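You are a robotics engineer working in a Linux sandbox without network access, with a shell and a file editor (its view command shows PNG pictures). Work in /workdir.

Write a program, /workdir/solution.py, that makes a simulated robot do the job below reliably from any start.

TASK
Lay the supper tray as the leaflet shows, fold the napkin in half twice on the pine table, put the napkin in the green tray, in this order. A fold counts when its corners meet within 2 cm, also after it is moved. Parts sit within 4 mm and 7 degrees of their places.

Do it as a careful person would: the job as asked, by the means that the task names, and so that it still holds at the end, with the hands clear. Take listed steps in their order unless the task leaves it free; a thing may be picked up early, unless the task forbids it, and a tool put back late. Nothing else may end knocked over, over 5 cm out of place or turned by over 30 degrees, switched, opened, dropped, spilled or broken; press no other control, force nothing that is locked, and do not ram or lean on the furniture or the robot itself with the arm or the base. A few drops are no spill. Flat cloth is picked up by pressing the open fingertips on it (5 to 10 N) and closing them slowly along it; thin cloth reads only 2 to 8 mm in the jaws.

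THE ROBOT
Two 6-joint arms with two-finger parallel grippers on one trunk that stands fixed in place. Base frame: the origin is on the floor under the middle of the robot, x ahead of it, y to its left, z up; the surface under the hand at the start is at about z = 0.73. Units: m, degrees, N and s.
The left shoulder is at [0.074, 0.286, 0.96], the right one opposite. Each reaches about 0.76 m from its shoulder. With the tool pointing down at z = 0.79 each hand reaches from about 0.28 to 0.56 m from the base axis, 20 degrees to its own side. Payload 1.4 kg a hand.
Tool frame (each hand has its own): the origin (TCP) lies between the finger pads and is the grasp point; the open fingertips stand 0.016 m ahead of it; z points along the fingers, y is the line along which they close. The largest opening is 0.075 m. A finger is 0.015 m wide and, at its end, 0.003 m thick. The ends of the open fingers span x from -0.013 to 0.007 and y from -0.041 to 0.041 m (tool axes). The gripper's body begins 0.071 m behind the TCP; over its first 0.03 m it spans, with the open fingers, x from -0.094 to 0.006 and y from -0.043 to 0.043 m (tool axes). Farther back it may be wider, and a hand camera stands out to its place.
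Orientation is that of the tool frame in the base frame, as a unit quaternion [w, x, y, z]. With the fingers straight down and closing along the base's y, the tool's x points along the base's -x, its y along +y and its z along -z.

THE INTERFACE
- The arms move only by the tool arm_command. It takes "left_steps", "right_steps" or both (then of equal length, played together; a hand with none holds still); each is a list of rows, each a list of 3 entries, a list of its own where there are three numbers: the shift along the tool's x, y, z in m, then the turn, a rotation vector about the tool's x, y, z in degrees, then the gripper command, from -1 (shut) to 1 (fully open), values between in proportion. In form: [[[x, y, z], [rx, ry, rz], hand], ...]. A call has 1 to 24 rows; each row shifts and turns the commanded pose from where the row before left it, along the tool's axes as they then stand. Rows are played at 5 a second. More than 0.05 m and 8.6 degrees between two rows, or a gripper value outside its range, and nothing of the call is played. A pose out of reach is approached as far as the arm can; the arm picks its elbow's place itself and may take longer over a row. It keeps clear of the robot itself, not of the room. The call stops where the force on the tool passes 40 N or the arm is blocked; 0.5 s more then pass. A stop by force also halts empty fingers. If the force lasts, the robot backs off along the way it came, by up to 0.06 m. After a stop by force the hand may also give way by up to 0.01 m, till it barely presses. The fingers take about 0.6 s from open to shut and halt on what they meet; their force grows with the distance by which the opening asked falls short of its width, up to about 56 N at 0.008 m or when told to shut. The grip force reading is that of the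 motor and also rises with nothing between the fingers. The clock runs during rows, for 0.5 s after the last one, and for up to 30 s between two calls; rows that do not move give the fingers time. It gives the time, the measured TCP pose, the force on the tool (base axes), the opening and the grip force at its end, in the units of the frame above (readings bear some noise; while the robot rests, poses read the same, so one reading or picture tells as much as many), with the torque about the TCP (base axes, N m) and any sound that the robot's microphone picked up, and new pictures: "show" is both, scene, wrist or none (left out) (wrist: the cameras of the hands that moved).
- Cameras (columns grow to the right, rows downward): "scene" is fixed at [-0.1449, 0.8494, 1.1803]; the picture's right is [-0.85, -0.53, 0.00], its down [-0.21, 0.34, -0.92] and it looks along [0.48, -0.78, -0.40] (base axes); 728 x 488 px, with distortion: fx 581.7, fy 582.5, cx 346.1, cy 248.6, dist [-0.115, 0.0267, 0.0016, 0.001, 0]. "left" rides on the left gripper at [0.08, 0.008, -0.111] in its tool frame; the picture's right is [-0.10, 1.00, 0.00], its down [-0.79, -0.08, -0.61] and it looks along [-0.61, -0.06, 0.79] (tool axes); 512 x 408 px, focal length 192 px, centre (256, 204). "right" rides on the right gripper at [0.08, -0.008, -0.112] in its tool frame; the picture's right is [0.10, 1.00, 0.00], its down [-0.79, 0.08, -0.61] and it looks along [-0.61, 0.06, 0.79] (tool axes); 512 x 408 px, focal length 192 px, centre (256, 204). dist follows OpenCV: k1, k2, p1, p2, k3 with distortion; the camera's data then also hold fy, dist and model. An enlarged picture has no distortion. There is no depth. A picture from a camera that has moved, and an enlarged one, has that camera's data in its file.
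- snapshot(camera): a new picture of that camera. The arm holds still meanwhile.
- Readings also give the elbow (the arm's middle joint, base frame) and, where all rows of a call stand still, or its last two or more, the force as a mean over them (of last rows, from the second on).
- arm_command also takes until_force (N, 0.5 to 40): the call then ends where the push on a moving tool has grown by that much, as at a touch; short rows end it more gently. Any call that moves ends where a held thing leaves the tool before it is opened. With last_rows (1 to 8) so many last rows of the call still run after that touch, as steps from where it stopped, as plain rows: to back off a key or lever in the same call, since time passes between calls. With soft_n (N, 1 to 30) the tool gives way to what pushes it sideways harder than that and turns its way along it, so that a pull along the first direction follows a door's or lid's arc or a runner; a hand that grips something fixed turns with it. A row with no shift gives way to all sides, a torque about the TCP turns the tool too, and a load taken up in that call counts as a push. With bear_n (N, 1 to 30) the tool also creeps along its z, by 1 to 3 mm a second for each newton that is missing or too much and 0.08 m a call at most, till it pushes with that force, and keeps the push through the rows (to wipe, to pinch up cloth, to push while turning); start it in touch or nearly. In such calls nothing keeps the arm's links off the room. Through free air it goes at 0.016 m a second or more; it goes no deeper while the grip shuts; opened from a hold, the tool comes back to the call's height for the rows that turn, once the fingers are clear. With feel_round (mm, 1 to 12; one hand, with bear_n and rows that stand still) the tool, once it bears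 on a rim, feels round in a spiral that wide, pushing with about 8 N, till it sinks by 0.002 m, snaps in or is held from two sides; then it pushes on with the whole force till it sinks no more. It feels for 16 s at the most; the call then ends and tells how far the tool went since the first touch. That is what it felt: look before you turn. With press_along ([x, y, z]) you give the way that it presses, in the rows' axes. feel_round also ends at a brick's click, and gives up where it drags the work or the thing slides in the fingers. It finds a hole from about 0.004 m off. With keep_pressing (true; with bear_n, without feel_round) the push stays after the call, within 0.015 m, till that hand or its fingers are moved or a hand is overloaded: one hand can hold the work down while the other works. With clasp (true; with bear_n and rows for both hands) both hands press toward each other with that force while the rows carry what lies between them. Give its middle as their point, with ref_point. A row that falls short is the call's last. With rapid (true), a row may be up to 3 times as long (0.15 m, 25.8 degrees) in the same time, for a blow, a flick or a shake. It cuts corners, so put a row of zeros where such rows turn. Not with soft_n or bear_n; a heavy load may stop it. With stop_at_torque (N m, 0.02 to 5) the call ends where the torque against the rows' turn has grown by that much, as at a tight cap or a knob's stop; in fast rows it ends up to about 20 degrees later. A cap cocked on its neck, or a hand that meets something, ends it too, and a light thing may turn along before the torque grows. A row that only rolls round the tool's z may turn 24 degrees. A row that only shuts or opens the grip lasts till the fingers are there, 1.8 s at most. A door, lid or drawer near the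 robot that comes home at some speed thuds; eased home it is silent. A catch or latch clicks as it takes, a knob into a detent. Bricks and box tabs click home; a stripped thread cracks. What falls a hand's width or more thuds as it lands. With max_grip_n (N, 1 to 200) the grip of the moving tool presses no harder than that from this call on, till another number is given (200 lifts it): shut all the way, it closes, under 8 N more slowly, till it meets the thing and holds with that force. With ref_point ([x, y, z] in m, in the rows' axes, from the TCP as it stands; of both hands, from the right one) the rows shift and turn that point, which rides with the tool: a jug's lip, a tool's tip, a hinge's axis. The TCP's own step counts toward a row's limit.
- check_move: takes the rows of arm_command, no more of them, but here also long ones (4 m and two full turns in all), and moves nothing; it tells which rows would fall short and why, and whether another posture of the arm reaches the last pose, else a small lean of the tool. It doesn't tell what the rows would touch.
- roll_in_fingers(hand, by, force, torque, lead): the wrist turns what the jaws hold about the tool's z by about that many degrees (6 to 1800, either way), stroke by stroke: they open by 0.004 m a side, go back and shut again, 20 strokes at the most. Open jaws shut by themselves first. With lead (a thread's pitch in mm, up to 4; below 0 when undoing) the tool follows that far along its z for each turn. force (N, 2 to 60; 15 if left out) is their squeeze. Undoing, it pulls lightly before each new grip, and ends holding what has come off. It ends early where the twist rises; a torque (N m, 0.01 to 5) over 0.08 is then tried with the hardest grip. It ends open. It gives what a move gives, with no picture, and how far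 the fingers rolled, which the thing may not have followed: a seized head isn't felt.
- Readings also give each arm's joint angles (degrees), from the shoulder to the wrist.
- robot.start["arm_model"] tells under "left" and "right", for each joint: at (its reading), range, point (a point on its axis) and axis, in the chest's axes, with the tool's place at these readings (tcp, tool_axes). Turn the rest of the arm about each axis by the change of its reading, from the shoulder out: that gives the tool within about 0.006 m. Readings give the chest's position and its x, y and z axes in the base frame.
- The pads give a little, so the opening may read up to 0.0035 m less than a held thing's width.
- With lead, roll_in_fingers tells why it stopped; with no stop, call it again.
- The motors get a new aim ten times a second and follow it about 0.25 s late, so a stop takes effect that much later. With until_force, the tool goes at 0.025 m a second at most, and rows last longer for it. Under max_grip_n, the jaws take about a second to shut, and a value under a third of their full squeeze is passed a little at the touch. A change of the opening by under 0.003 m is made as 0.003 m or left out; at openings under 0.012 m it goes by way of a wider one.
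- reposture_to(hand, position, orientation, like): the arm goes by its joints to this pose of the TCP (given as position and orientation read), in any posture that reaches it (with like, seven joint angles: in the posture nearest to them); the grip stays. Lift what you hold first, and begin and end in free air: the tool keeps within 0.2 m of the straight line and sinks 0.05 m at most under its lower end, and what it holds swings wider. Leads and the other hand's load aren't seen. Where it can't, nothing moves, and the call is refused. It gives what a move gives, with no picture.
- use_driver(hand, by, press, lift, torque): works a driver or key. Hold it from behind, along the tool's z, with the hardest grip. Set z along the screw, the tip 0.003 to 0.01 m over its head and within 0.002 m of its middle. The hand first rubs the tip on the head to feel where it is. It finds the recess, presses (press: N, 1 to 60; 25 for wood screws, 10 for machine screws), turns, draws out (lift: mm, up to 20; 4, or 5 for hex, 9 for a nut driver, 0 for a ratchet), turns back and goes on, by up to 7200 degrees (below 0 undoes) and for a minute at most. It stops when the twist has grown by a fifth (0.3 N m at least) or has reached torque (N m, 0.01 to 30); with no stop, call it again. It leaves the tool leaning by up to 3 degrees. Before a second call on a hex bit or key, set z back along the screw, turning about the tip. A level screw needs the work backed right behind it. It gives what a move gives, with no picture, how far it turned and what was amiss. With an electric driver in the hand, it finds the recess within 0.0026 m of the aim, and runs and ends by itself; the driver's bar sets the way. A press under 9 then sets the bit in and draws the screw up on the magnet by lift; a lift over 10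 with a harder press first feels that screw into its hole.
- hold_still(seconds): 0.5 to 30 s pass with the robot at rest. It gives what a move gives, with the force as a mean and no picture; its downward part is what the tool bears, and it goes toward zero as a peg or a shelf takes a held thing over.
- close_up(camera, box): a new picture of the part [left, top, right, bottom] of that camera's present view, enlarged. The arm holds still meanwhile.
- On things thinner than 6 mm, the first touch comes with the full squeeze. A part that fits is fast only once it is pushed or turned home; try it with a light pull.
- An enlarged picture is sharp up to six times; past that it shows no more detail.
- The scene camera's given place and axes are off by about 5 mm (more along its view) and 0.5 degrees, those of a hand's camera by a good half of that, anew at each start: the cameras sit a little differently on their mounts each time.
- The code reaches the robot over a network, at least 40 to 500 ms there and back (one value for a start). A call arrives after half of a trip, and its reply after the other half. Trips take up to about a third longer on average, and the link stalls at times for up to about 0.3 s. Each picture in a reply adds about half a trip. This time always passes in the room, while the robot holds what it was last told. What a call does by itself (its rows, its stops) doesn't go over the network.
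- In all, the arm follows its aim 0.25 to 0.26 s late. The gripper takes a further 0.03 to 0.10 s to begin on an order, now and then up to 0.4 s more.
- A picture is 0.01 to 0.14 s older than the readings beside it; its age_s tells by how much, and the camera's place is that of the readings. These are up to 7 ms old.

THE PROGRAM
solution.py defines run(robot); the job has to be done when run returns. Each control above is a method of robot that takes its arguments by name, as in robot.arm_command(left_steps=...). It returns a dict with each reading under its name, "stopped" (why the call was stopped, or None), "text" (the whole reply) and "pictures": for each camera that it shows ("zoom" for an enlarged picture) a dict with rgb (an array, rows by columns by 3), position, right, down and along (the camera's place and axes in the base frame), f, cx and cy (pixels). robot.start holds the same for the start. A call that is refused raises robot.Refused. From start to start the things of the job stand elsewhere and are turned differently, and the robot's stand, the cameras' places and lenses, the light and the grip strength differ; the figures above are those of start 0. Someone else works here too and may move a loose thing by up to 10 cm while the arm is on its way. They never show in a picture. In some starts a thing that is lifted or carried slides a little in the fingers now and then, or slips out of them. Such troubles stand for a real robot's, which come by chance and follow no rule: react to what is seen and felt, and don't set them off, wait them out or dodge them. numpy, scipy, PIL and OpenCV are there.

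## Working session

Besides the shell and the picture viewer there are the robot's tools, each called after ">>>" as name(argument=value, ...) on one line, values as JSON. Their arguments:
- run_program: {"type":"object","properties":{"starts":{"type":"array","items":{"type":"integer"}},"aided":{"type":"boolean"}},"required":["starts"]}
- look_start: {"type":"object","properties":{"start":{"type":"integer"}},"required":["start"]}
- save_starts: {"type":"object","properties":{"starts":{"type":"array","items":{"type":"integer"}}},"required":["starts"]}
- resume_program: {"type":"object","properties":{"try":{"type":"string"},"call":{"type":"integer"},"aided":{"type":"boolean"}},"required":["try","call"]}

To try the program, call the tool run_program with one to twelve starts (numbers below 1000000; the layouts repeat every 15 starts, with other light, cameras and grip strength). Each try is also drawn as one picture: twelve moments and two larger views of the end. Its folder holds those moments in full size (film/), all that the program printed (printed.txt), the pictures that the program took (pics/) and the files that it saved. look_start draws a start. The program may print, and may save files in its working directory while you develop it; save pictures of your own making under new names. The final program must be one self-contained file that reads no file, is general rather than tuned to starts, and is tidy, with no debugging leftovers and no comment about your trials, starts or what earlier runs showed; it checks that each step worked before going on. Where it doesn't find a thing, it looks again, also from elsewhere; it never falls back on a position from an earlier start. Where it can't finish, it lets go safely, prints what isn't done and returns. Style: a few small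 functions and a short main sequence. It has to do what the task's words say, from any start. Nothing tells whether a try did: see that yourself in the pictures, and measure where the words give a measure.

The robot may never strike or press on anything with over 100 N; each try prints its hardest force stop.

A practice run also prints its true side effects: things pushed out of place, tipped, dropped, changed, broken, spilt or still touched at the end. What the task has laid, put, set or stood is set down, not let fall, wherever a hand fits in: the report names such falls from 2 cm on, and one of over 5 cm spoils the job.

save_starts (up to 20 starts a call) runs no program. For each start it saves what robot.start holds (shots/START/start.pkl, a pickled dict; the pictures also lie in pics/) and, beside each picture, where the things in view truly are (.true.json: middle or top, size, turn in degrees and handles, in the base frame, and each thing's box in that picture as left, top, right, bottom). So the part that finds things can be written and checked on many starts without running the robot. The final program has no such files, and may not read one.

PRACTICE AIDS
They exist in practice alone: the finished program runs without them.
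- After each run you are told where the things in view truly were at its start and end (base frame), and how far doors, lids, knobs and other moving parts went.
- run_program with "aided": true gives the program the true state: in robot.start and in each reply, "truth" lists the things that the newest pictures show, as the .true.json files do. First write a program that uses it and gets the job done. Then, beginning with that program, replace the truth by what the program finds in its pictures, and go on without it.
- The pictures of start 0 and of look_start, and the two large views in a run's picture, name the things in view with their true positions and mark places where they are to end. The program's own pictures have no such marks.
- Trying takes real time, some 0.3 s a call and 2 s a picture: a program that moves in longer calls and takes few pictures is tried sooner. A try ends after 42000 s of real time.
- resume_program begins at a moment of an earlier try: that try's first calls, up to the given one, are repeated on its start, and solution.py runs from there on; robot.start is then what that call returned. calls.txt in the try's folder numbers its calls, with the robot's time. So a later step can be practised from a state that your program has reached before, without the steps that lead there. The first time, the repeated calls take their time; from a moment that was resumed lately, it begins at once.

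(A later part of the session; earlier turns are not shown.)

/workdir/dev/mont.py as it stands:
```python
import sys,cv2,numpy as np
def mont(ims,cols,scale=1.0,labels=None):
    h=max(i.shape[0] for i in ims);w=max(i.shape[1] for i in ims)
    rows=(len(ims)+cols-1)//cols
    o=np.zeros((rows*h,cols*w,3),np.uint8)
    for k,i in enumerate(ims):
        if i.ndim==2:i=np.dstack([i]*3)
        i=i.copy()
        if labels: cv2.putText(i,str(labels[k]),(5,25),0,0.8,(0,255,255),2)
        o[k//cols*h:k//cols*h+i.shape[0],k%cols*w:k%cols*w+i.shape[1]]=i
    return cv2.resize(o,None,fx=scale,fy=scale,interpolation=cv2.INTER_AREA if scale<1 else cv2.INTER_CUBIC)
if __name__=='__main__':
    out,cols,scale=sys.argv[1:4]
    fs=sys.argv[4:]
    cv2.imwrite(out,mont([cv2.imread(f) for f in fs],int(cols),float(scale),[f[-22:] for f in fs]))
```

```bash
cd /workdir; cat dev/head.py; cat dev/build.py; cat dev/t109.py
```

```text
# ================================================================ dev harness
import sys, pickle, time, traceback, base64, zlib
np.set_printoptions(linewidth=200, suppress=True, precision=4)
A = np.array
class Rec:
    def __init__(s, robot):
        s.r = robot; s.start = robot.start; s.Refused = robot.Refused; s.log = [('start', {}, robot.start, None)]; s.last = dict(robot.start); s.arms = []; s.T = {}; s.note(robot.start); s.extra = {}; s.t0 = time.time()
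    def note(s, r):
        st = [t for t in r.get('truth') or [] if t['name'] == 'long chopstick']
        if st: s.T['sticks'] = st
        for t in r.get('truth') or []: s.T[t['name']] = t
    def state(s):
        if not s.arms: return None
        e = s.arms[0].estimate
        return pickle.dumps((e.__dict__, [{k: v for k, v in a.__dict__.items() if k not in ('robot', 'estimate', 'chain')} for a in s.arms], s.extra))
    def __getattr__(s, n):
        def f(**k):
            st = s.state()
            if time.time() - s.t0 > 2700: raise RuntimeError('wall time')
            r = getattr(s.r, n)(**k); s.last.update(r); s.note(r)
            q = dict(r); q['pictures'] = {c: {**p, 'rgb': cv2.imencode('.jpg', p['rgb'], [cv2.IMWRITE_JPEG_QUALITY, 94, cv2.IMWRITE_JPEG_SAMPLING_FACTOR, cv2.IMWRITE_JPEG_SAMPLING_FACTOR_444])[1].ravel()} for c, p in (r.get('pictures') or {}).items()}
            s.log.append((n, k, q, st))
            o = {a: b for a, b in k.items() if not a.endswith('_steps') and b != 'none'}
            if 't' in r and n != 'snapshot':
                print('#%d t=%.1f' % (len(s.log) - 1, r['t']), o or '', r.get('stopped') or '', *['%s%d %s F%s o=%.1f g=%.0f' % (h[0], len(k[h + '_steps']), np.round(r[h + '_position'], 3), r[h + '_force'], r[h + '_opening'] * 1e3, r[h + '_grip_force']) for h in HANDS if h + '_steps' in k])
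            elif n == 'check_move': 'fall short' in r['text'] and print('#%d' % (len(s.log) - 1), r['text'][:110])
            else: print('#%d' % (len(s.log) - 1), n, o)
            return r
        return f
REC = [None]
def TRACE(kind, *a):
    if kind == 'fit':
        view, name, mean, points, pixels, found, matched, res = a
        d = difference(view.arm.tool(), view.arm.tool(mean=mean)); e = view.arm.estimate
        print('   fit', view.arm.hand[0], name, len(found), int(found.sum()), int(matched), round(float(np.median(abs(res))), 2), 'arm', np.round(d[:3] * 1e3, 1), np.round(np.degrees(d[3:]), 1), 'at', np.round(e.get(name, mean)[:3], 4), np.round(np.degrees(e.get(name, mean)[3:]), 1))
    elif kind == 'final':
        for n in PLACES: print('FINAL', end=''); TRACE('error', a[0], n)
        print()
    elif kind == 'picture0': a[0].robot.snapshot(camera=a[0].hand)
    elif kind == 'arms': REC[0].arms = a[0]
    elif kind == 'picture': a[0].robot.snapshot(camera=a[0].hand); TRACE('error', *a)
    elif kind == 'error':
        arm, n = a; e = arm.estimate; T = REC[0].T
        if 'supper tray' not in T: return
        tr = T['supper tray']; W = np.linalg.inv(flat_pose(*tr['centre'][:2], TABLE, tr['yaw'] + 90)); L = np.linalg.inv(e.where('tray')) @ e.where(n)
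        h = VESSELS[n].height / 2 if n in VESSELS else 0; c = apply(L, [0, 0, h])
        t = T[n] if n in VESSELS else min(T['sticks'], key=lambda t: np.linalg.norm(apply(W, t['centre']) - c))
        print('   ERR', n, 'est-true', np.round((c - apply(W, t['centre'])) * 1e3, 1), 'true-place', np.round((apply(W, t['centre']) - PLACES[n] - UP * h) * 1e3, 1), 'tilt', round(lean_of(L), 1), t.get('tilt'), 'yaw', round(yaw_of(L[:3, 0]), 1), t.get('yaw'))
    elif kind == 'drift': print('   drift', a[0], *['%s%s' % ((d[:3] * 1e3).round(1), np.degrees(d[3:]).round(1)) for d in (difference(g, m.tool()) for m, g in a[1].items())])
    elif kind == 'tips': a[0].robot.close_up(camera=a[0].hand, box=[126, 70, 386, 278])
    elif kind == 'napkin':
        t = REC[0].T.get('napkin')
        if t: print('  napkin', a[0], t['own_corners'], t['top_z'], t['lies_open'])
    elif kind == 'corners':
        t = REC[0].T.get('napkin'); print('   corners', (a[0][:, :2] * 1e3).round().astype(int).tolist(), *[(np.array(x) * 1).tolist() for x in a[1:]])
        if t: print('  napkin seen', t['own_corners'], t['top_z'], t['lies_open'])
    elif kind == 'caught':
        T = REC[0].T
        if 'napkin' in T: g = T['green tray']; print('   NOTE caught', np.round(apply(np.linalg.inv(flat_pose(*g['centre'][:2], TABLE, g['yaw'] + 90)), T['napkin']['own_corners'][2]) * 1e3), g['centre'], g['yaw'], g.get('tilt'))
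    elif kind == 'scene': scene_zoom(*a)
    elif kind == 'truth':
        for n in a:
            t = REC[0].T.get(n)
            for t in (t if isinstance(t, list) else [t] if t else []): print('   TRUTH', n, {k: v for k, v in t.items() if k not in ('name', 'box', 'size', 'corners')})
    else: print('  ', kind, *a)
def scene_zoom(p, w):
    r = REC[0]; c = r.start['pictures']['scene']; d = A(p) - c['position']
    x, y = d @ c['right'] / (d @ c['along']), d @ c['down'] / (d @ c['along']); s = 1 + c['dist'][0] * (x * x + y * y)
    u = A([c['f'] * x * s + c['cx'], c['f'] * y * s + c['cy']]); h = w * c['f'] / np.linalg.norm(d); H, W = c['rgb'].shape[:2]
    try: r.close_up(camera='scene', box=[int(max(0, u[0] - h)), int(max(0, u[1] - h * .67)), int(min(W, u[0] + h)), int(min(H, u[1] + h * .67))])
    except r.Refused as e: print(e)
def resume(rec):
    now = rec.start; k = min(BLOBS, key=lambda k: np.linalg.norm(np.r_[now['left_position'], now['right_position']] - BLOBS[k][0]))
    start, state, T = pickle.loads(zlib.decompress(base64.b64decode(BLOBS[k][1]))); rec.start = start; rec.T = {**T, **rec.T}; rec.log[0] = ('start', {}, {**start, 'truth': list(T.values())}, None)
    e, arms_state, rec.extra = pickle.loads(state); est = Estimate(); arms = [Arm(rec, h, est) for h in HANDS]; est.__dict__.update(e)
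    for a, d in zip(arms, arms_state): a.__dict__.update(d); a.aim = a.reading; a.load = 0; a.asked = a.opening * (a.opening > .009)
    rec.arms = arms
    return arms, k
_run = globals().get('run')
def run(robot):
    sys.stdout = open('out.txt', 'w', buffering=1)
    rec = REC[0] = Rec(robot); t0 = time.time(); c0 = time.process_time()
    try: (globals().get('main') or _run)(rec)
    except Exception: traceback.print_exc(file=sys.stdout)
    finally: pickle.dump(rec.log, open('log.pkl', 'wb')); print('wall', time.time() - t0, 'cpu', time.process_time() - c0)
"""build.py final | build.py a.py+b.py+.. [RUN:CALL ...] -> solution.py ; RUN:CALL embeds the state after that call (resume(r) restores it)"""
import sys,glob,pickle,zlib,base64,numpy as np
src=''.join(open(f).read() for f in sorted(glob.glob('/workdir/src/*.py')))
a=sys.argv[1:]
if a==['final']: out=''.join(l for l in src.splitlines(True) if not l.rstrip().endswith('# DEV')).rstrip()+'\n'
else:
    out=src+open('/workdir/dev/head.py').read(); B={}
    for x in a[1:]:
        run,call=x.split(':'); log=pickle.load(open('/workdir/runs/%s/log.pkl'%run.replace('_','_start'),'rb')); call=int(call)
        s={k:v for k,v in log[0][2].items() if k not in('truth','text')}
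        s['pictures']={c:{**p,'rgb':np.zeros_like(p['rgb'])} for c,p in s['pictures'].items()}
        T={}
        for e in log[:call+1]:
            for t in e[2].get('truth') or []: T[t['name']]=t
        r=[e[2] for e in log[:call+1] if 'left_position' in e[2]][-1]
        B[int(run.split('_')[1])]=(list(r['left_position'])+list(r['right_position']),base64.b64encode(zlib.compress(pickle.dumps((s,log[call+1][3],T)))).decode())
    out+='\nBLOBS=%r\n'%B
    if a: out+=''.join(open('/workdir/dev/'+f).read() for f in a[0].split('+'))
compile(out,'solution.py','exec'); open('/workdir/solution.py','w').write(out); print(len(out.splitlines()),'lines')
import glob,re,ast,numpy as np,sys
for g in sys.argv[1:]:
  for d in sorted(glob.glob('/workdir/runs/%s_start*'%g)):
    t=open(d+'/out.txt').read(); s=int(d.split('start')[-1])
    def get(tag,k=-1):
        a=re.findall(r'napkin %s (\[\[.*\]\])'%tag,t)
        return np.array(ast.literal_eval(a[k]))*1e3 if a else None
    if get('TRAY') is None: continue
    f1=get('FOLD1',0); u=(f1[1]-f1[0])/np.linalg.norm(f1[1]-f1[0])
    def rel(c,u=u):
        R=np.array([[u[1],-u[0],0],[u[0],u[1],0],[0,0,1]]); return ' '.join('%d,%d,%d'%tuple((R@(c[i]-c[0])).round()) for i in (1,2,3)).ljust(26)
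    gy=float(re.findall(r'fit . green tray.*\[ *\S+ +\S+ +(\S+) *\]',t)[-1]); a=np.radians(gy); tr=get('TRAY')
    D=np.linalg.norm(tr[:,None]-tr,axis=2); i,j=np.unravel_index(D.argmax(),D.shape)
    print(s,'L%-2d'%(s%15),'f2',rel(get('FOLD2',0)),'cr',rel(get('creased')),'held',rel(get('held')),re.findall(r'HELD (\d\S*)',t)[-1],'tray',rel(tr,np.array([-np.sin(a),np.cos(a)])),'%.0f c%d%d'%(D.max(),i,j))
```

```bash
cd /workdir; cat src/d_moving.py; cd dev; python3 t109.py 058 042 038 | head -70
```

```text
# ---------------------------------------------------------------- moving

PLAY = np.radians(0.45)    # how far a joint at rest may lag behind its command


def row(begin, end, opening):
    step = np.linalg.inv(begin) @ end
    return [step[:3, 3].tolist(), np.degrees(turn_of(step[:3, :3])).tolist(),
            float(np.clip(2 * opening / WIDE - 1, -1, 1))]


def allowed(arm, path, opening):
    """Whether the arm can pass through these poses, with a little to spare toward the robot's body."""
    if min(map(arm.room, path)) < 1:
        return False
    readings = [arm.aim] + [arm.reading_for(shifted(target, (-0.005, 0, 0))) for target in path]
    steps = [row(a, b, opening) for a, b in zip(readings, readings[1:])]
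    return "fall short" not in arm.robot.check_move(**{arm.hand + "_steps": steps})["text"]


def play(rows, show="none", **options):
    """Send each arm's rows of (reading, opening); the reply to the last call."""
    count = max(map(len, rows.values()))
    for first in range(0, count, 24):
        steps = {}
        for arm, own in rows.items():
            for reading, arm.asked in own[first:first + 24]:
                reading = arm.drawn_in(reading)
                steps.setdefault(arm.hand + "_steps", []).append(row(arm.aim, reading, arm.asked))
                arm.aim = reading
        reply = arm.robot.arm_command(**steps, show=show if first + 24 >= count else "none", **options)
        reply["stopped"] = reply["stopped"] or next((key for key in reply if "out of reach" in key), None)
        for arm in rows:
            arm.read(reply)
            jacobian = arm.chain.forward(arm.joints)[1]
            lag = np.clip(np.linalg.pinv(jacobian) @ difference(arm.reading, arm.aim), -PLAY, PLAY)
            if reply["stopped"]:
                arm.aim, arm.load = arm.reading, 0.0
            elif not arm.load:
                arm.aim = advanced(arm.reading, jacobian @ lag)
        if reply["stopped"]:
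            break
    return reply


def move(paths, step=0.03, opening=None, **options):
    """Lead each arm through its poses, the arms in step with each other; the opening is for the last leg."""
    rows, stations = {arm: [(arm.aim, None)] for arm in paths}, list(zip(*paths.values()))
    for targets in stations:
        for arm, target in zip(paths, targets):
            arm.check_reach(target)
        legs = {arm: (rows[arm][-1][0], difference(rows[arm][-1][0], arm.reading_for(target)))
                for arm, target in zip(paths, targets)}
        count = 1 + int(max(max(np.linalg.norm(way[:3]) / step, np.linalg.norm(way[3:]) / 0.14)
                            for _, way in legs.values()))
        for arm, (begin, way) in legs.items():
            jaws = opening if opening is not None and targets is stations[-1] else arm.asked
            rows[arm] += [(advanced(begin, way * (i + 1) / count), jaws) for i in range(count)]
    settling = 3 if "show" in options else 0    # a picture is older than its readings
    reply = play({arm: own[1:] + settling * own[-1:] for arm, own in rows.items()}, **options)
    if reply["stopped"] and "until_force" not in options:
        raise Failed(f"a move was stopped: {reply['stopped']}")
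    return reply


def grip(arms, opening, count=1, **options):
    return play({arm: [(arm.aim, value) for value in np.linspace(arm.asked, opening, count + 1)[1:]]
                 for arm in arms}, **options)


def holding(arm):
    return arm.asked < 0.001 < arm.opening


def steer(targets):
    """A short move, reckoned from where the hands have got to, which makes up for the joints' friction."""
    errors = {arm: difference(arm.tool(), target) for arm, target in targets.items()}
    count = 1 + int(max(np.linalg.norm(error * [1, 1, 1, 0.1, 0.1, 0.1]) for error in errors.values()) / 0.007)
    reply = play({arm: [(advanced(arm.aim, error * (i + 1) / count), arm.asked) for i in range(count)]
                  for arm, error in errors.items()})
    TRACE("steer", *[np.round(difference(t, a.tool())[:3] * 1e3, 1) for a, t in targets.items()])  # DEV
    if reply["stopped"]:
        raise Failed(f"a move was stopped: {reply['stopped']}")


def glance(arm, around=None):
    """A new picture from this hand: all of its view, or enlarged to just hold the points."""
    if around is None:
        return View(arm, arm.robot.snapshot(camera=arm.hand)["pictures"][arm.hand])
    lens = arm.robot.start["pictures"][arm.hand]
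    size = np.array(lens["rgb"].shape[1::-1])
    local = apply(np.linalg.inv(arm.tool() @ arm.camera_in_tool()), around)
    pixels = lens["f"] * local[:, :2] / np.maximum(local[:, 2:], 1e-3) + [lens["cx"], lens["cy"]]
    low = np.clip(pixels.min(axis=0), 0, size - 64)
    box = np.r_[low, np.clip(pixels.max(axis=0), low + 64, size)]
    return View(arm, arm.robot.close_up(camera=arm.hand, box=[int(v) for v in box])["pictures"]["zoom"])


231 L6  f2 -5,11,2 -26,5,8 -7,21,0    cr -5,10,2 -25,5,6 -8,21,0    held -5,10,2 -25,5,6 -8,21,0    1.5 tray -6,19,2 -25,12,3 -11,21,0  28 c02
234 L9  f2 -7,-7,0 -10,12,9 -5,11,0   cr -7,-1,1 -11,17,5 -6,11,0   held -7,0,1 -11,18,5 -6,11,0    2.4 tray -8,2,1 -12,18,2 -7,10,-1   22 c02
235 L10 f2 5,0,1 3,9,3 -3,8,0         cr 3,3,1 2,14,3 -3,8,0        held 2,3,1 2,13,3 -3,8,0        2.0 tray 2,5,0 0,15,2 -2,8,-1       15 c02
237 L12 f2 1,-6,1 -2,2,3 -4,6,0       cr 2,-1,2 0,9,3 -4,6,0        held 2,-2,2 0,8,3 -4,6,0        2.1 tray 1,4,1 -2,13,3 -5,9,0       14 c02
242 L2  f2 -1,-10,0 -1,3,7 -7,14,0    cr 3,-6,0 2,5,5 -7,14,0       held 3,-6,0 2,5,5 -7,14,0       1.9 tray 2,-1,1 4,18,3 -8,15,0      19 c12
245 L5  f2 1,-3,1 4,12,4 -5,7,0       cr 1,1,1 3,17,4 -5,8,0        held 1,0,1 3,16,4 -5,7,0        1.9 tray 0,5,0 4,20,2 -5,10,-1      20 c02
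250 L10 f2 -9,1,1 -45,0,10 -8,17,0    cr -9,1,1 -37,7,4 -7,17,0     held -9,2,1 -38,7,4 -7,17,0     2.1 tray -8,3,1 -35,8,3 -5,18,0     36 c02
257 L2  f2 -4,-9,0 -7,2,2 -5,6,-1     cr -4,-5,1 -8,4,3 -5,5,-1     held -5,-6,1 -8,4,3 -6,5,-1     1.7 tray -5,-2,2 -6,10,3 -8,7,0     13 c02
210 L0  f2 0,-7,1 -2,8,15 -5,11,0     cr -1,2,1 -3,15,13 -5,11,0    held 0,1,1 -2,14,12 -4,11,0     2.0 tray 0,4,1 0,14,5 -3,11,0       15 c02
211 L1  f2 6,-5,2 5,6,3 -2,8,0        cr 6,0,1 6,13,3 -3,8,0        held 6,0,1 7,13,3 -3,8,0        2.0 tray 1,3,0 1,15,1 -3,10,-1      15 c02
212 L2  f2 -1,-10,0 -3,13,12 -3,14,0  cr 2,-6,0 0,14,10 -3,15,0     held 3,-6,0 -1,14,10 -3,15,0    1.7 tray 2,3,1 -1,21,5 -6,14,0      22 c02
213 L3  f2 6,-3,1 0,9,4 -8,8,0        cr 6,2,1 0,14,3 -8,8,0        held 6,1,1 0,13,3 -8,8,0        1.1 tray 4,3,1 0,19,3 -8,9,0        19 c02
216 L6  f2 -6,-33,0 -16,-32,16 -8,12,0 cr -5,-33,0 -9,-27,13 -8,12,0 held -6,-34,0 -9,-28,13 -8,12,0 2.3 tray 0,-28,0 1,-18,2 -9,11,0    40 c13
218 L8  f2 8,-1,1 1,7,3 0,8,0         cr 7,2,1 2,12,3 -1,9,0        held 7,1,1 2,12,3 -1,9,0        2.1 tray 5,7,1 0,17,3 -3,11,0       18 c02
219 L9  f2 6,-7,1 5,-2,3 -2,7,0       cr 8,-4,2 8,1,3 0,8,0         held 8,-4,2 8,1,3 -2,7,0        1.4 tray 8,2,1 12,17,2 0,9,0        21 c02
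220 L10 f2 5,-8,0 -7,9,4 -12,31,-1    cr 9,-4,0 -2,10,5 -12,31,-1   held 8,-3,0 -3,10,5 -13,32,-1   1.2 tray 4,3,0 -3,22,-1 -2,17,-6    22 c02
223 L13 f2 4,-5,1 2,5,3 -4,7,0        cr 3,0,2 2,11,3 -5,7,0        held 3,0,1 2,11,3 -5,7,0        2.0 tray 4,5,1 3,15,2 -4,9,0        15 c02
227 L2  f2 -2,-34,-1 -10,-35,3 -8,9,-1 cr 0,-28,-1 -8,-28,0 -8,8,-1  held -1,-28,-1 -8,-28,-1 -8,9,-1 2.1 tray -1,-26,-1 -7,-26,0 -9,7,-1 34 c13
229 L4  f2 2,-5,1 -2,13,13 -6,8,0     cr 2,-4,1 0,15,13 -7,9,0      held 3,-4,1 0,15,13 -6,8,0      1.7 tray 5,0,2 1,16,3 -6,9,0        17 c12
197 L2  f2 10,-2,0 9,9,1 -38,8,0      cr 7,-1,1 8,12,1 -39,6,0      held 7,-1,0 12,16,1 -39,6,0     2.3 tray 7,4,0 13,24,1 -40,2,0      58 c23
198 L3  f2 4,-2,0 -1,7,4 -20,26,-1    cr 3,0,0 -1,11,3 -22,24,-1    held 3,0,0 -1,10,3 -22,24,-1    2.0 tray 1,4,1 -3,13,3 -8,7,0       14 c02
200 L5  f2 -3,-7,-1 -10,5,12 -7,6,-1  cr -3,-3,1 -10,10,3 -7,6,-1   held -4,-1,2 -10,11,3 -7,6,-1   2.3 tray -4,1,2 -10,11,3 -7,7,0     15 c02
201 L6  f2 0,-8,0 1,4,2 -15,4,0       cr 1,-3,1 4,12,2 -15,3,0      held 2,-3,1 4,12,2 -15,3,0      2.1 tray 0,1,1 0,14,1 -14,4,-1      18 c23
203 L8  f2 3,-6,0 1,7,3 -8,10,0       cr 5,0,1 6,13,3 -9,10,0       held 5,0,1 6,14,3 -9,9,0        2.0 tray 3,4,1 3,17,2 -9,10,0       17 c02
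205 L10 f2 6,4,3 0,9,5 -11,3,0        cr 5,6,3 1,15,4 -10,4,0       held 6,6,3 1,15,4 -10,4,0       1.9 tray 4,7,1 -2,15,3 -10,4,0      15 c02
207 L12 f2 5,-4,1 2,7,8 -5,9,0        cr 5,-1,2 3,14,6 -5,8,0       held 4,0,2 1,15,6 -6,9,0        2.0 tray 4,3,1 3,16,3 -5,11,0       17 c02
208 L13 f2 8,0,1 4,10,3 -7,9,0        cr 6,3,1 3,16,3 -8,9,0        held 6,3,1 3,16,2 -8,8,0        2.0 tray 4,5,1 3,16,2 -7,9,0        16 c02
209 L14 f2 6,-3,2 3,8,6 -7,5,0        cr 6,2,1 4,11,5 -8,5,0        held 6,2,1 3,11,5 -8,5,0        2.1 tray 6,4,1 3,14,4 -7,6,0        15 c02
```

```bash
cd /workdir/dev; cat t108.py; python3 t108.py 058 042 038 | head -50; grep -n "NOTE more" -B3 -A22 ../runs/042_start219/out.txt | cut -c1-200
```

```text
import glob,re,ast,numpy as np,sys
for g in sys.argv[1:]:
  for d in sorted(glob.glob('/workdir/runs/%s_start*'%g)):
    t=open(d+'/out.txt').read(); s=int(d.split('start')[-1]); m=re.search('napkin creased',t)
    if not m: continue
    cs=np.array(eval(re.findall(r'corners (\[\[.*?\]\])',t[:m.start()])[-1]))/1e3; e=cs[:2].mean(0); u=cs[0]+cs[3]-cs[1]-cs[2]
    r=re.search(r'reaching left (\S+) (\S+)',t[m.end():]); more=re.search(r'NOTE more (\d)',t[m.end():]); h=re.findall(r'HELD (\d\S*)',t[m.end():])
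    tr=re.search(r'napkin TRAY (\[\[.*\]\])',t); mm=0
    if tr: c=np.array(ast.literal_eval(tr[1])); mm=np.linalg.norm(c[:,None]-c,axis=2).max()*1e3
    print(s,'L%d'%(s%15),e.round(3),'yaw %.0f'%np.degrees(np.arctan2(u[1],u[0])),'d %.3f'%np.linalg.norm(e-[.074,.286]),'choice',r[1],r[2],'more',more and more[1],h,'%.0f'%mm)
230 L5 [ 0.594 -0.191] yaw 13 d 0.705 choice 0 -4.09 more None [] 0
231 L6 [ 0.524 -0.129] yaw 3 d 0.612 choice 3 0.92 more 8 ['1.5'] 28
234 L9 [ 0.586 -0.128] yaw 13 d 0.658 choice 8 1 more 4 ['2.4'] 22
235 L10 [ 0.574 -0.139] yaw 12 d 0.656 choice 6 0.98 more 8 ['2.0'] 15
237 L12 [ 0.48  -0.118] yaw -1 d 0.572 choice 0 1 more 8 ['2.1'] 14
242 L2 [ 0.533 -0.136] yaw 6 d 0.623 choice 2 1 more 8 ['1.9'] 19
244 L4 [ 0.565 -0.132] yaw 15 d 0.645 choice 1 0.82 more 8 ['0.0', '0.0', '0.0', '0.0', '0.0', '0.0'] 0
245 L5 [ 0.592 -0.143] yaw 14 d 0.672 choice 0 -4.09 more 4 ['1.9'] 20
250 L10 [ 0.552 -0.124] yaw 11 d 0.630 choice 2 0.84 more 8 ['2.1'] 36
257 L2 [ 0.532 -0.135] yaw 4 d 0.622 choice 2 1 more 8 ['1.7'] 13
210 L0 [ 0.536 -0.116] yaw 8 d 0.613 choice 1 1 more 8 ['2.0'] 15
211 L1 [ 0.488 -0.127] yaw 1 d 0.584 choice 0 1 more 8 ['2.0'] 15
212 L2 [ 0.532 -0.136] yaw 2 d 0.623 choice 1 1 more 8 ['1.7'] 22
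213 L3 [ 0.486 -0.126] yaw 2 d 0.583 choice 0 1 more 8 ['1.1'] 19
216 L6 [ 0.536 -0.146] yaw -6 d 0.632 choice 4 1 more 4 ['2.3'] 40
218 L8 [ 0.48  -0.129] yaw -1 d 0.580 choice 0 1 more 8 ['2.1'] 18
219 L9 [ 0.589 -0.148] yaw 14 d 0.673 choice 0 -4.09 more 4 ['1.4'] 21
220 L10 [ 0.57  -0.127] yaw 11 d 0.645 choice 3 1 more 8 ['0.0', '0.0', '1.2'] 22
223 L13 [ 0.486 -0.128] yaw 2 d 0.585 choice 0 1 more 8 ['2.0'] 15
227 L2 [ 0.53  -0.147] yaw 7 d 0.628 choice 1 1 more 8 ['2.1'] 34
229 L4 [ 0.571 -0.138] yaw 14 d 0.653 choice 2 1 more 8 ['1.7'] 17
196 L1 [ 0.49 -0.13] yaw 3 d 0.589 choice 0 1 more 8 ['0.0', '0.0', '0.0', '0.0', '0.0', '0.0'] 0
197 L2 [ 0.541 -0.134] yaw 5 d 0.628 choice 1 0.92 more 8 ['2.3'] 58
198 L3 [ 0.492 -0.129] yaw 1 d 0.589 choice 0 1 more 8 ['2.0'] 14
200 L5 [ 0.595 -0.138] yaw 6 d 0.672 choice 5 0.31 more 4 ['2.3'] 15
201 L6 [ 0.535 -0.14 ] yaw 4 d 0.628 choice 3 1 more 8 ['2.1'] 18
203 L8 [ 0.494 -0.127] yaw 2 d 0.589 choice 0 1 more 8 ['2.0'] 17
205 L10 [ 0.566 -0.128] yaw 13 d 0.643 choice 2 1 more 8 ['1.9'] 15
207 L12 [ 0.484 -0.133] yaw 1 d 0.587 choice 0 1 more 8 ['2.0'] 17
208 L13 [ 0.492 -0.128] yaw 4 d 0.588 choice 0 1 more 8 ['2.0'] 16
209 L14 [ 0.522 -0.126] yaw 8 d 0.609 choice 0 1 more 8 ['2.1'] 15
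643-#285 t=346.1   r13 [ 0.328 -0.333  0.948] F[2.3, 0.2, 0.3] o=14.4 g=0
644-#286 close_up {'camera': 'scene', 'box': [290, 201, 405, 278]}
645-   reaching left 4 0.69
646:   NOTE more 4
647-#287 t=350.9 {'show': 'wrist'}  l19 [ 0.587 -0.143  0.808] F[-1.2, 0.0, -0.6] o=40.0 g=0
648-   NOTE ends [-162.   12.]
649-#288 t=351.9 {'max_grip_n': 200}  l2 [ 0.586 -0.136  0.784] F[-0.5, 0.6, -0.1] o=40.0 g=0
650-#289 t=353.9   l6 [ 0.582 -0.134  0.755] F[-4.4, 3.9, 4.5] o=39.8 g=0
651-   drift press [-3.2 -1.9 -1.8][ 0.3  0.6 -0.3]
652-#290 t=355.7   l6 [ 0.592 -0.162  0.756] F[-2.2, 1.7, 0.8] o=40.0 g=0
653-   drift under [ 0.7 -0.9  1.6][-0.1 -0.2 -0. ]
654-#291 close_up {'camera': 'left', 'box': [126, 70, 386, 278]}
655-#292 t=358.0   l8 [ 0.586 -0.151  0.752] F[1.1, -1.4, 0.2] o=1.4 g=52
656-#293 close_up {'camera': 'left', 'box': [126, 70, 386, 278]}
657-   HELD 1.4
658-  napkin held [[0.68, -0.296, 0.731], [0.689, -0.298, 0.733], [0.688, -0.293, 0.734], [0.677, -0.289, 0.731]] 0.757 0.28
659-#294 t=359.3   l3 [ 0.582 -0.132  0.774] F[0.7, -0.3, -1.5] o=1.4 g=52
660-   station 0 0 0
661-#296 t=363.8   l19 [0.452 0.132 0.815] F[1.2, -0.6, 1.0] o=1.3 g=52
662-   station 0 0 0
663-#298 t=365.9   l7 [0.451 0.23  0.808] F[-1.7, -1.5, 0.3] o=1.3 g=52
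664-   station 0 0 0
665-#300 t=367.6   l5 [0.451 0.298 0.8  ] F[-0.8, -0.2, 0.2] o=1.3 g=52
666-   station 0 0 0
667-#302 t=369.4   l5 [0.452 0.36  0.787] F[1.7, 0.7, -0.9] o=1.3 g=52
668-   station 0 0 0
```

```bash
cd /workdir/dev; cat tips.py; python3 tips.py '042_start2[12][0139]' 'napkin held' 2,1 4
```

```text
"""tips.py RUNGLOB marker offsets cols [box]: crops of the k-th last 'tips' close-ups before each marker line"""
import sys,glob,re,pickle,cv2
from mont import mont
ims=[];lab=[]
box=eval(sys.argv[5]) if len(sys.argv)>5 else (.2,.2,.85,.8)
for g in sys.argv[1].split(','):
  for d in sorted(glob.glob('/workdir/runs/'+g.replace('_','_start'))):
    txt=open(d+'/out.txt').read(); log=None
    for m in re.finditer(sys.argv[2],txt):
        log=log or pickle.load(open(d+'/log.pkl','rb'))
        cs=[int(c) for c in re.findall(r'^#(\d+) close_up',txt[:m.start()],re.M)]
        h=re.findall(r'HELD (.*)',txt[:m.start()])[-1]
        for k in eval(sys.argv[3]+','):
            im=cv2.imdecode(log[cs[-k]][2]['pictures']['zoom']['rgb'],1)[...,::-1]; H,W=im.shape[:2]
            im=im[int(box[1]*H):int(box[3]*H),int(box[0]*W):int(box[2]*W)]; f=(1900//int(sys.argv[4]))/im.shape[1]
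            ims.append(cv2.resize(im,None,fx=f,fy=f,interpolation=cv2.INTER_AREA)); lab.append('%s:%d %s'%(d.split('start')[-1],cs[-k],h))
cv2.imwrite('/workdir/dev/m1.jpg',mont(ims,int(sys.argv[4]),1,lab))Traceback (most recent call last):
  File "/workdir/dev/tips.py", line 17, in <module>
    cv2.imwrite('/workdir/dev/m1.jpg',mont(ims,int(sys.argv[4]),1,lab))
                                      ~~~~^^^^^^^^^^^^^^^^^^^^^^^^^^^^
  File "/workdir/dev/mont.py", line 3, in mont
    h=max(i.shape[0] for i in ims);w=max(i.shape[1] for i in ims)
ValueError: max() iterable argument is empty
```

```bash
cd /workdir/dev; python3 tips.py '042_21[0139],042_22[03],058_242,058_234' 'napkin held' 2,1 4
```

```text
(no output)
```

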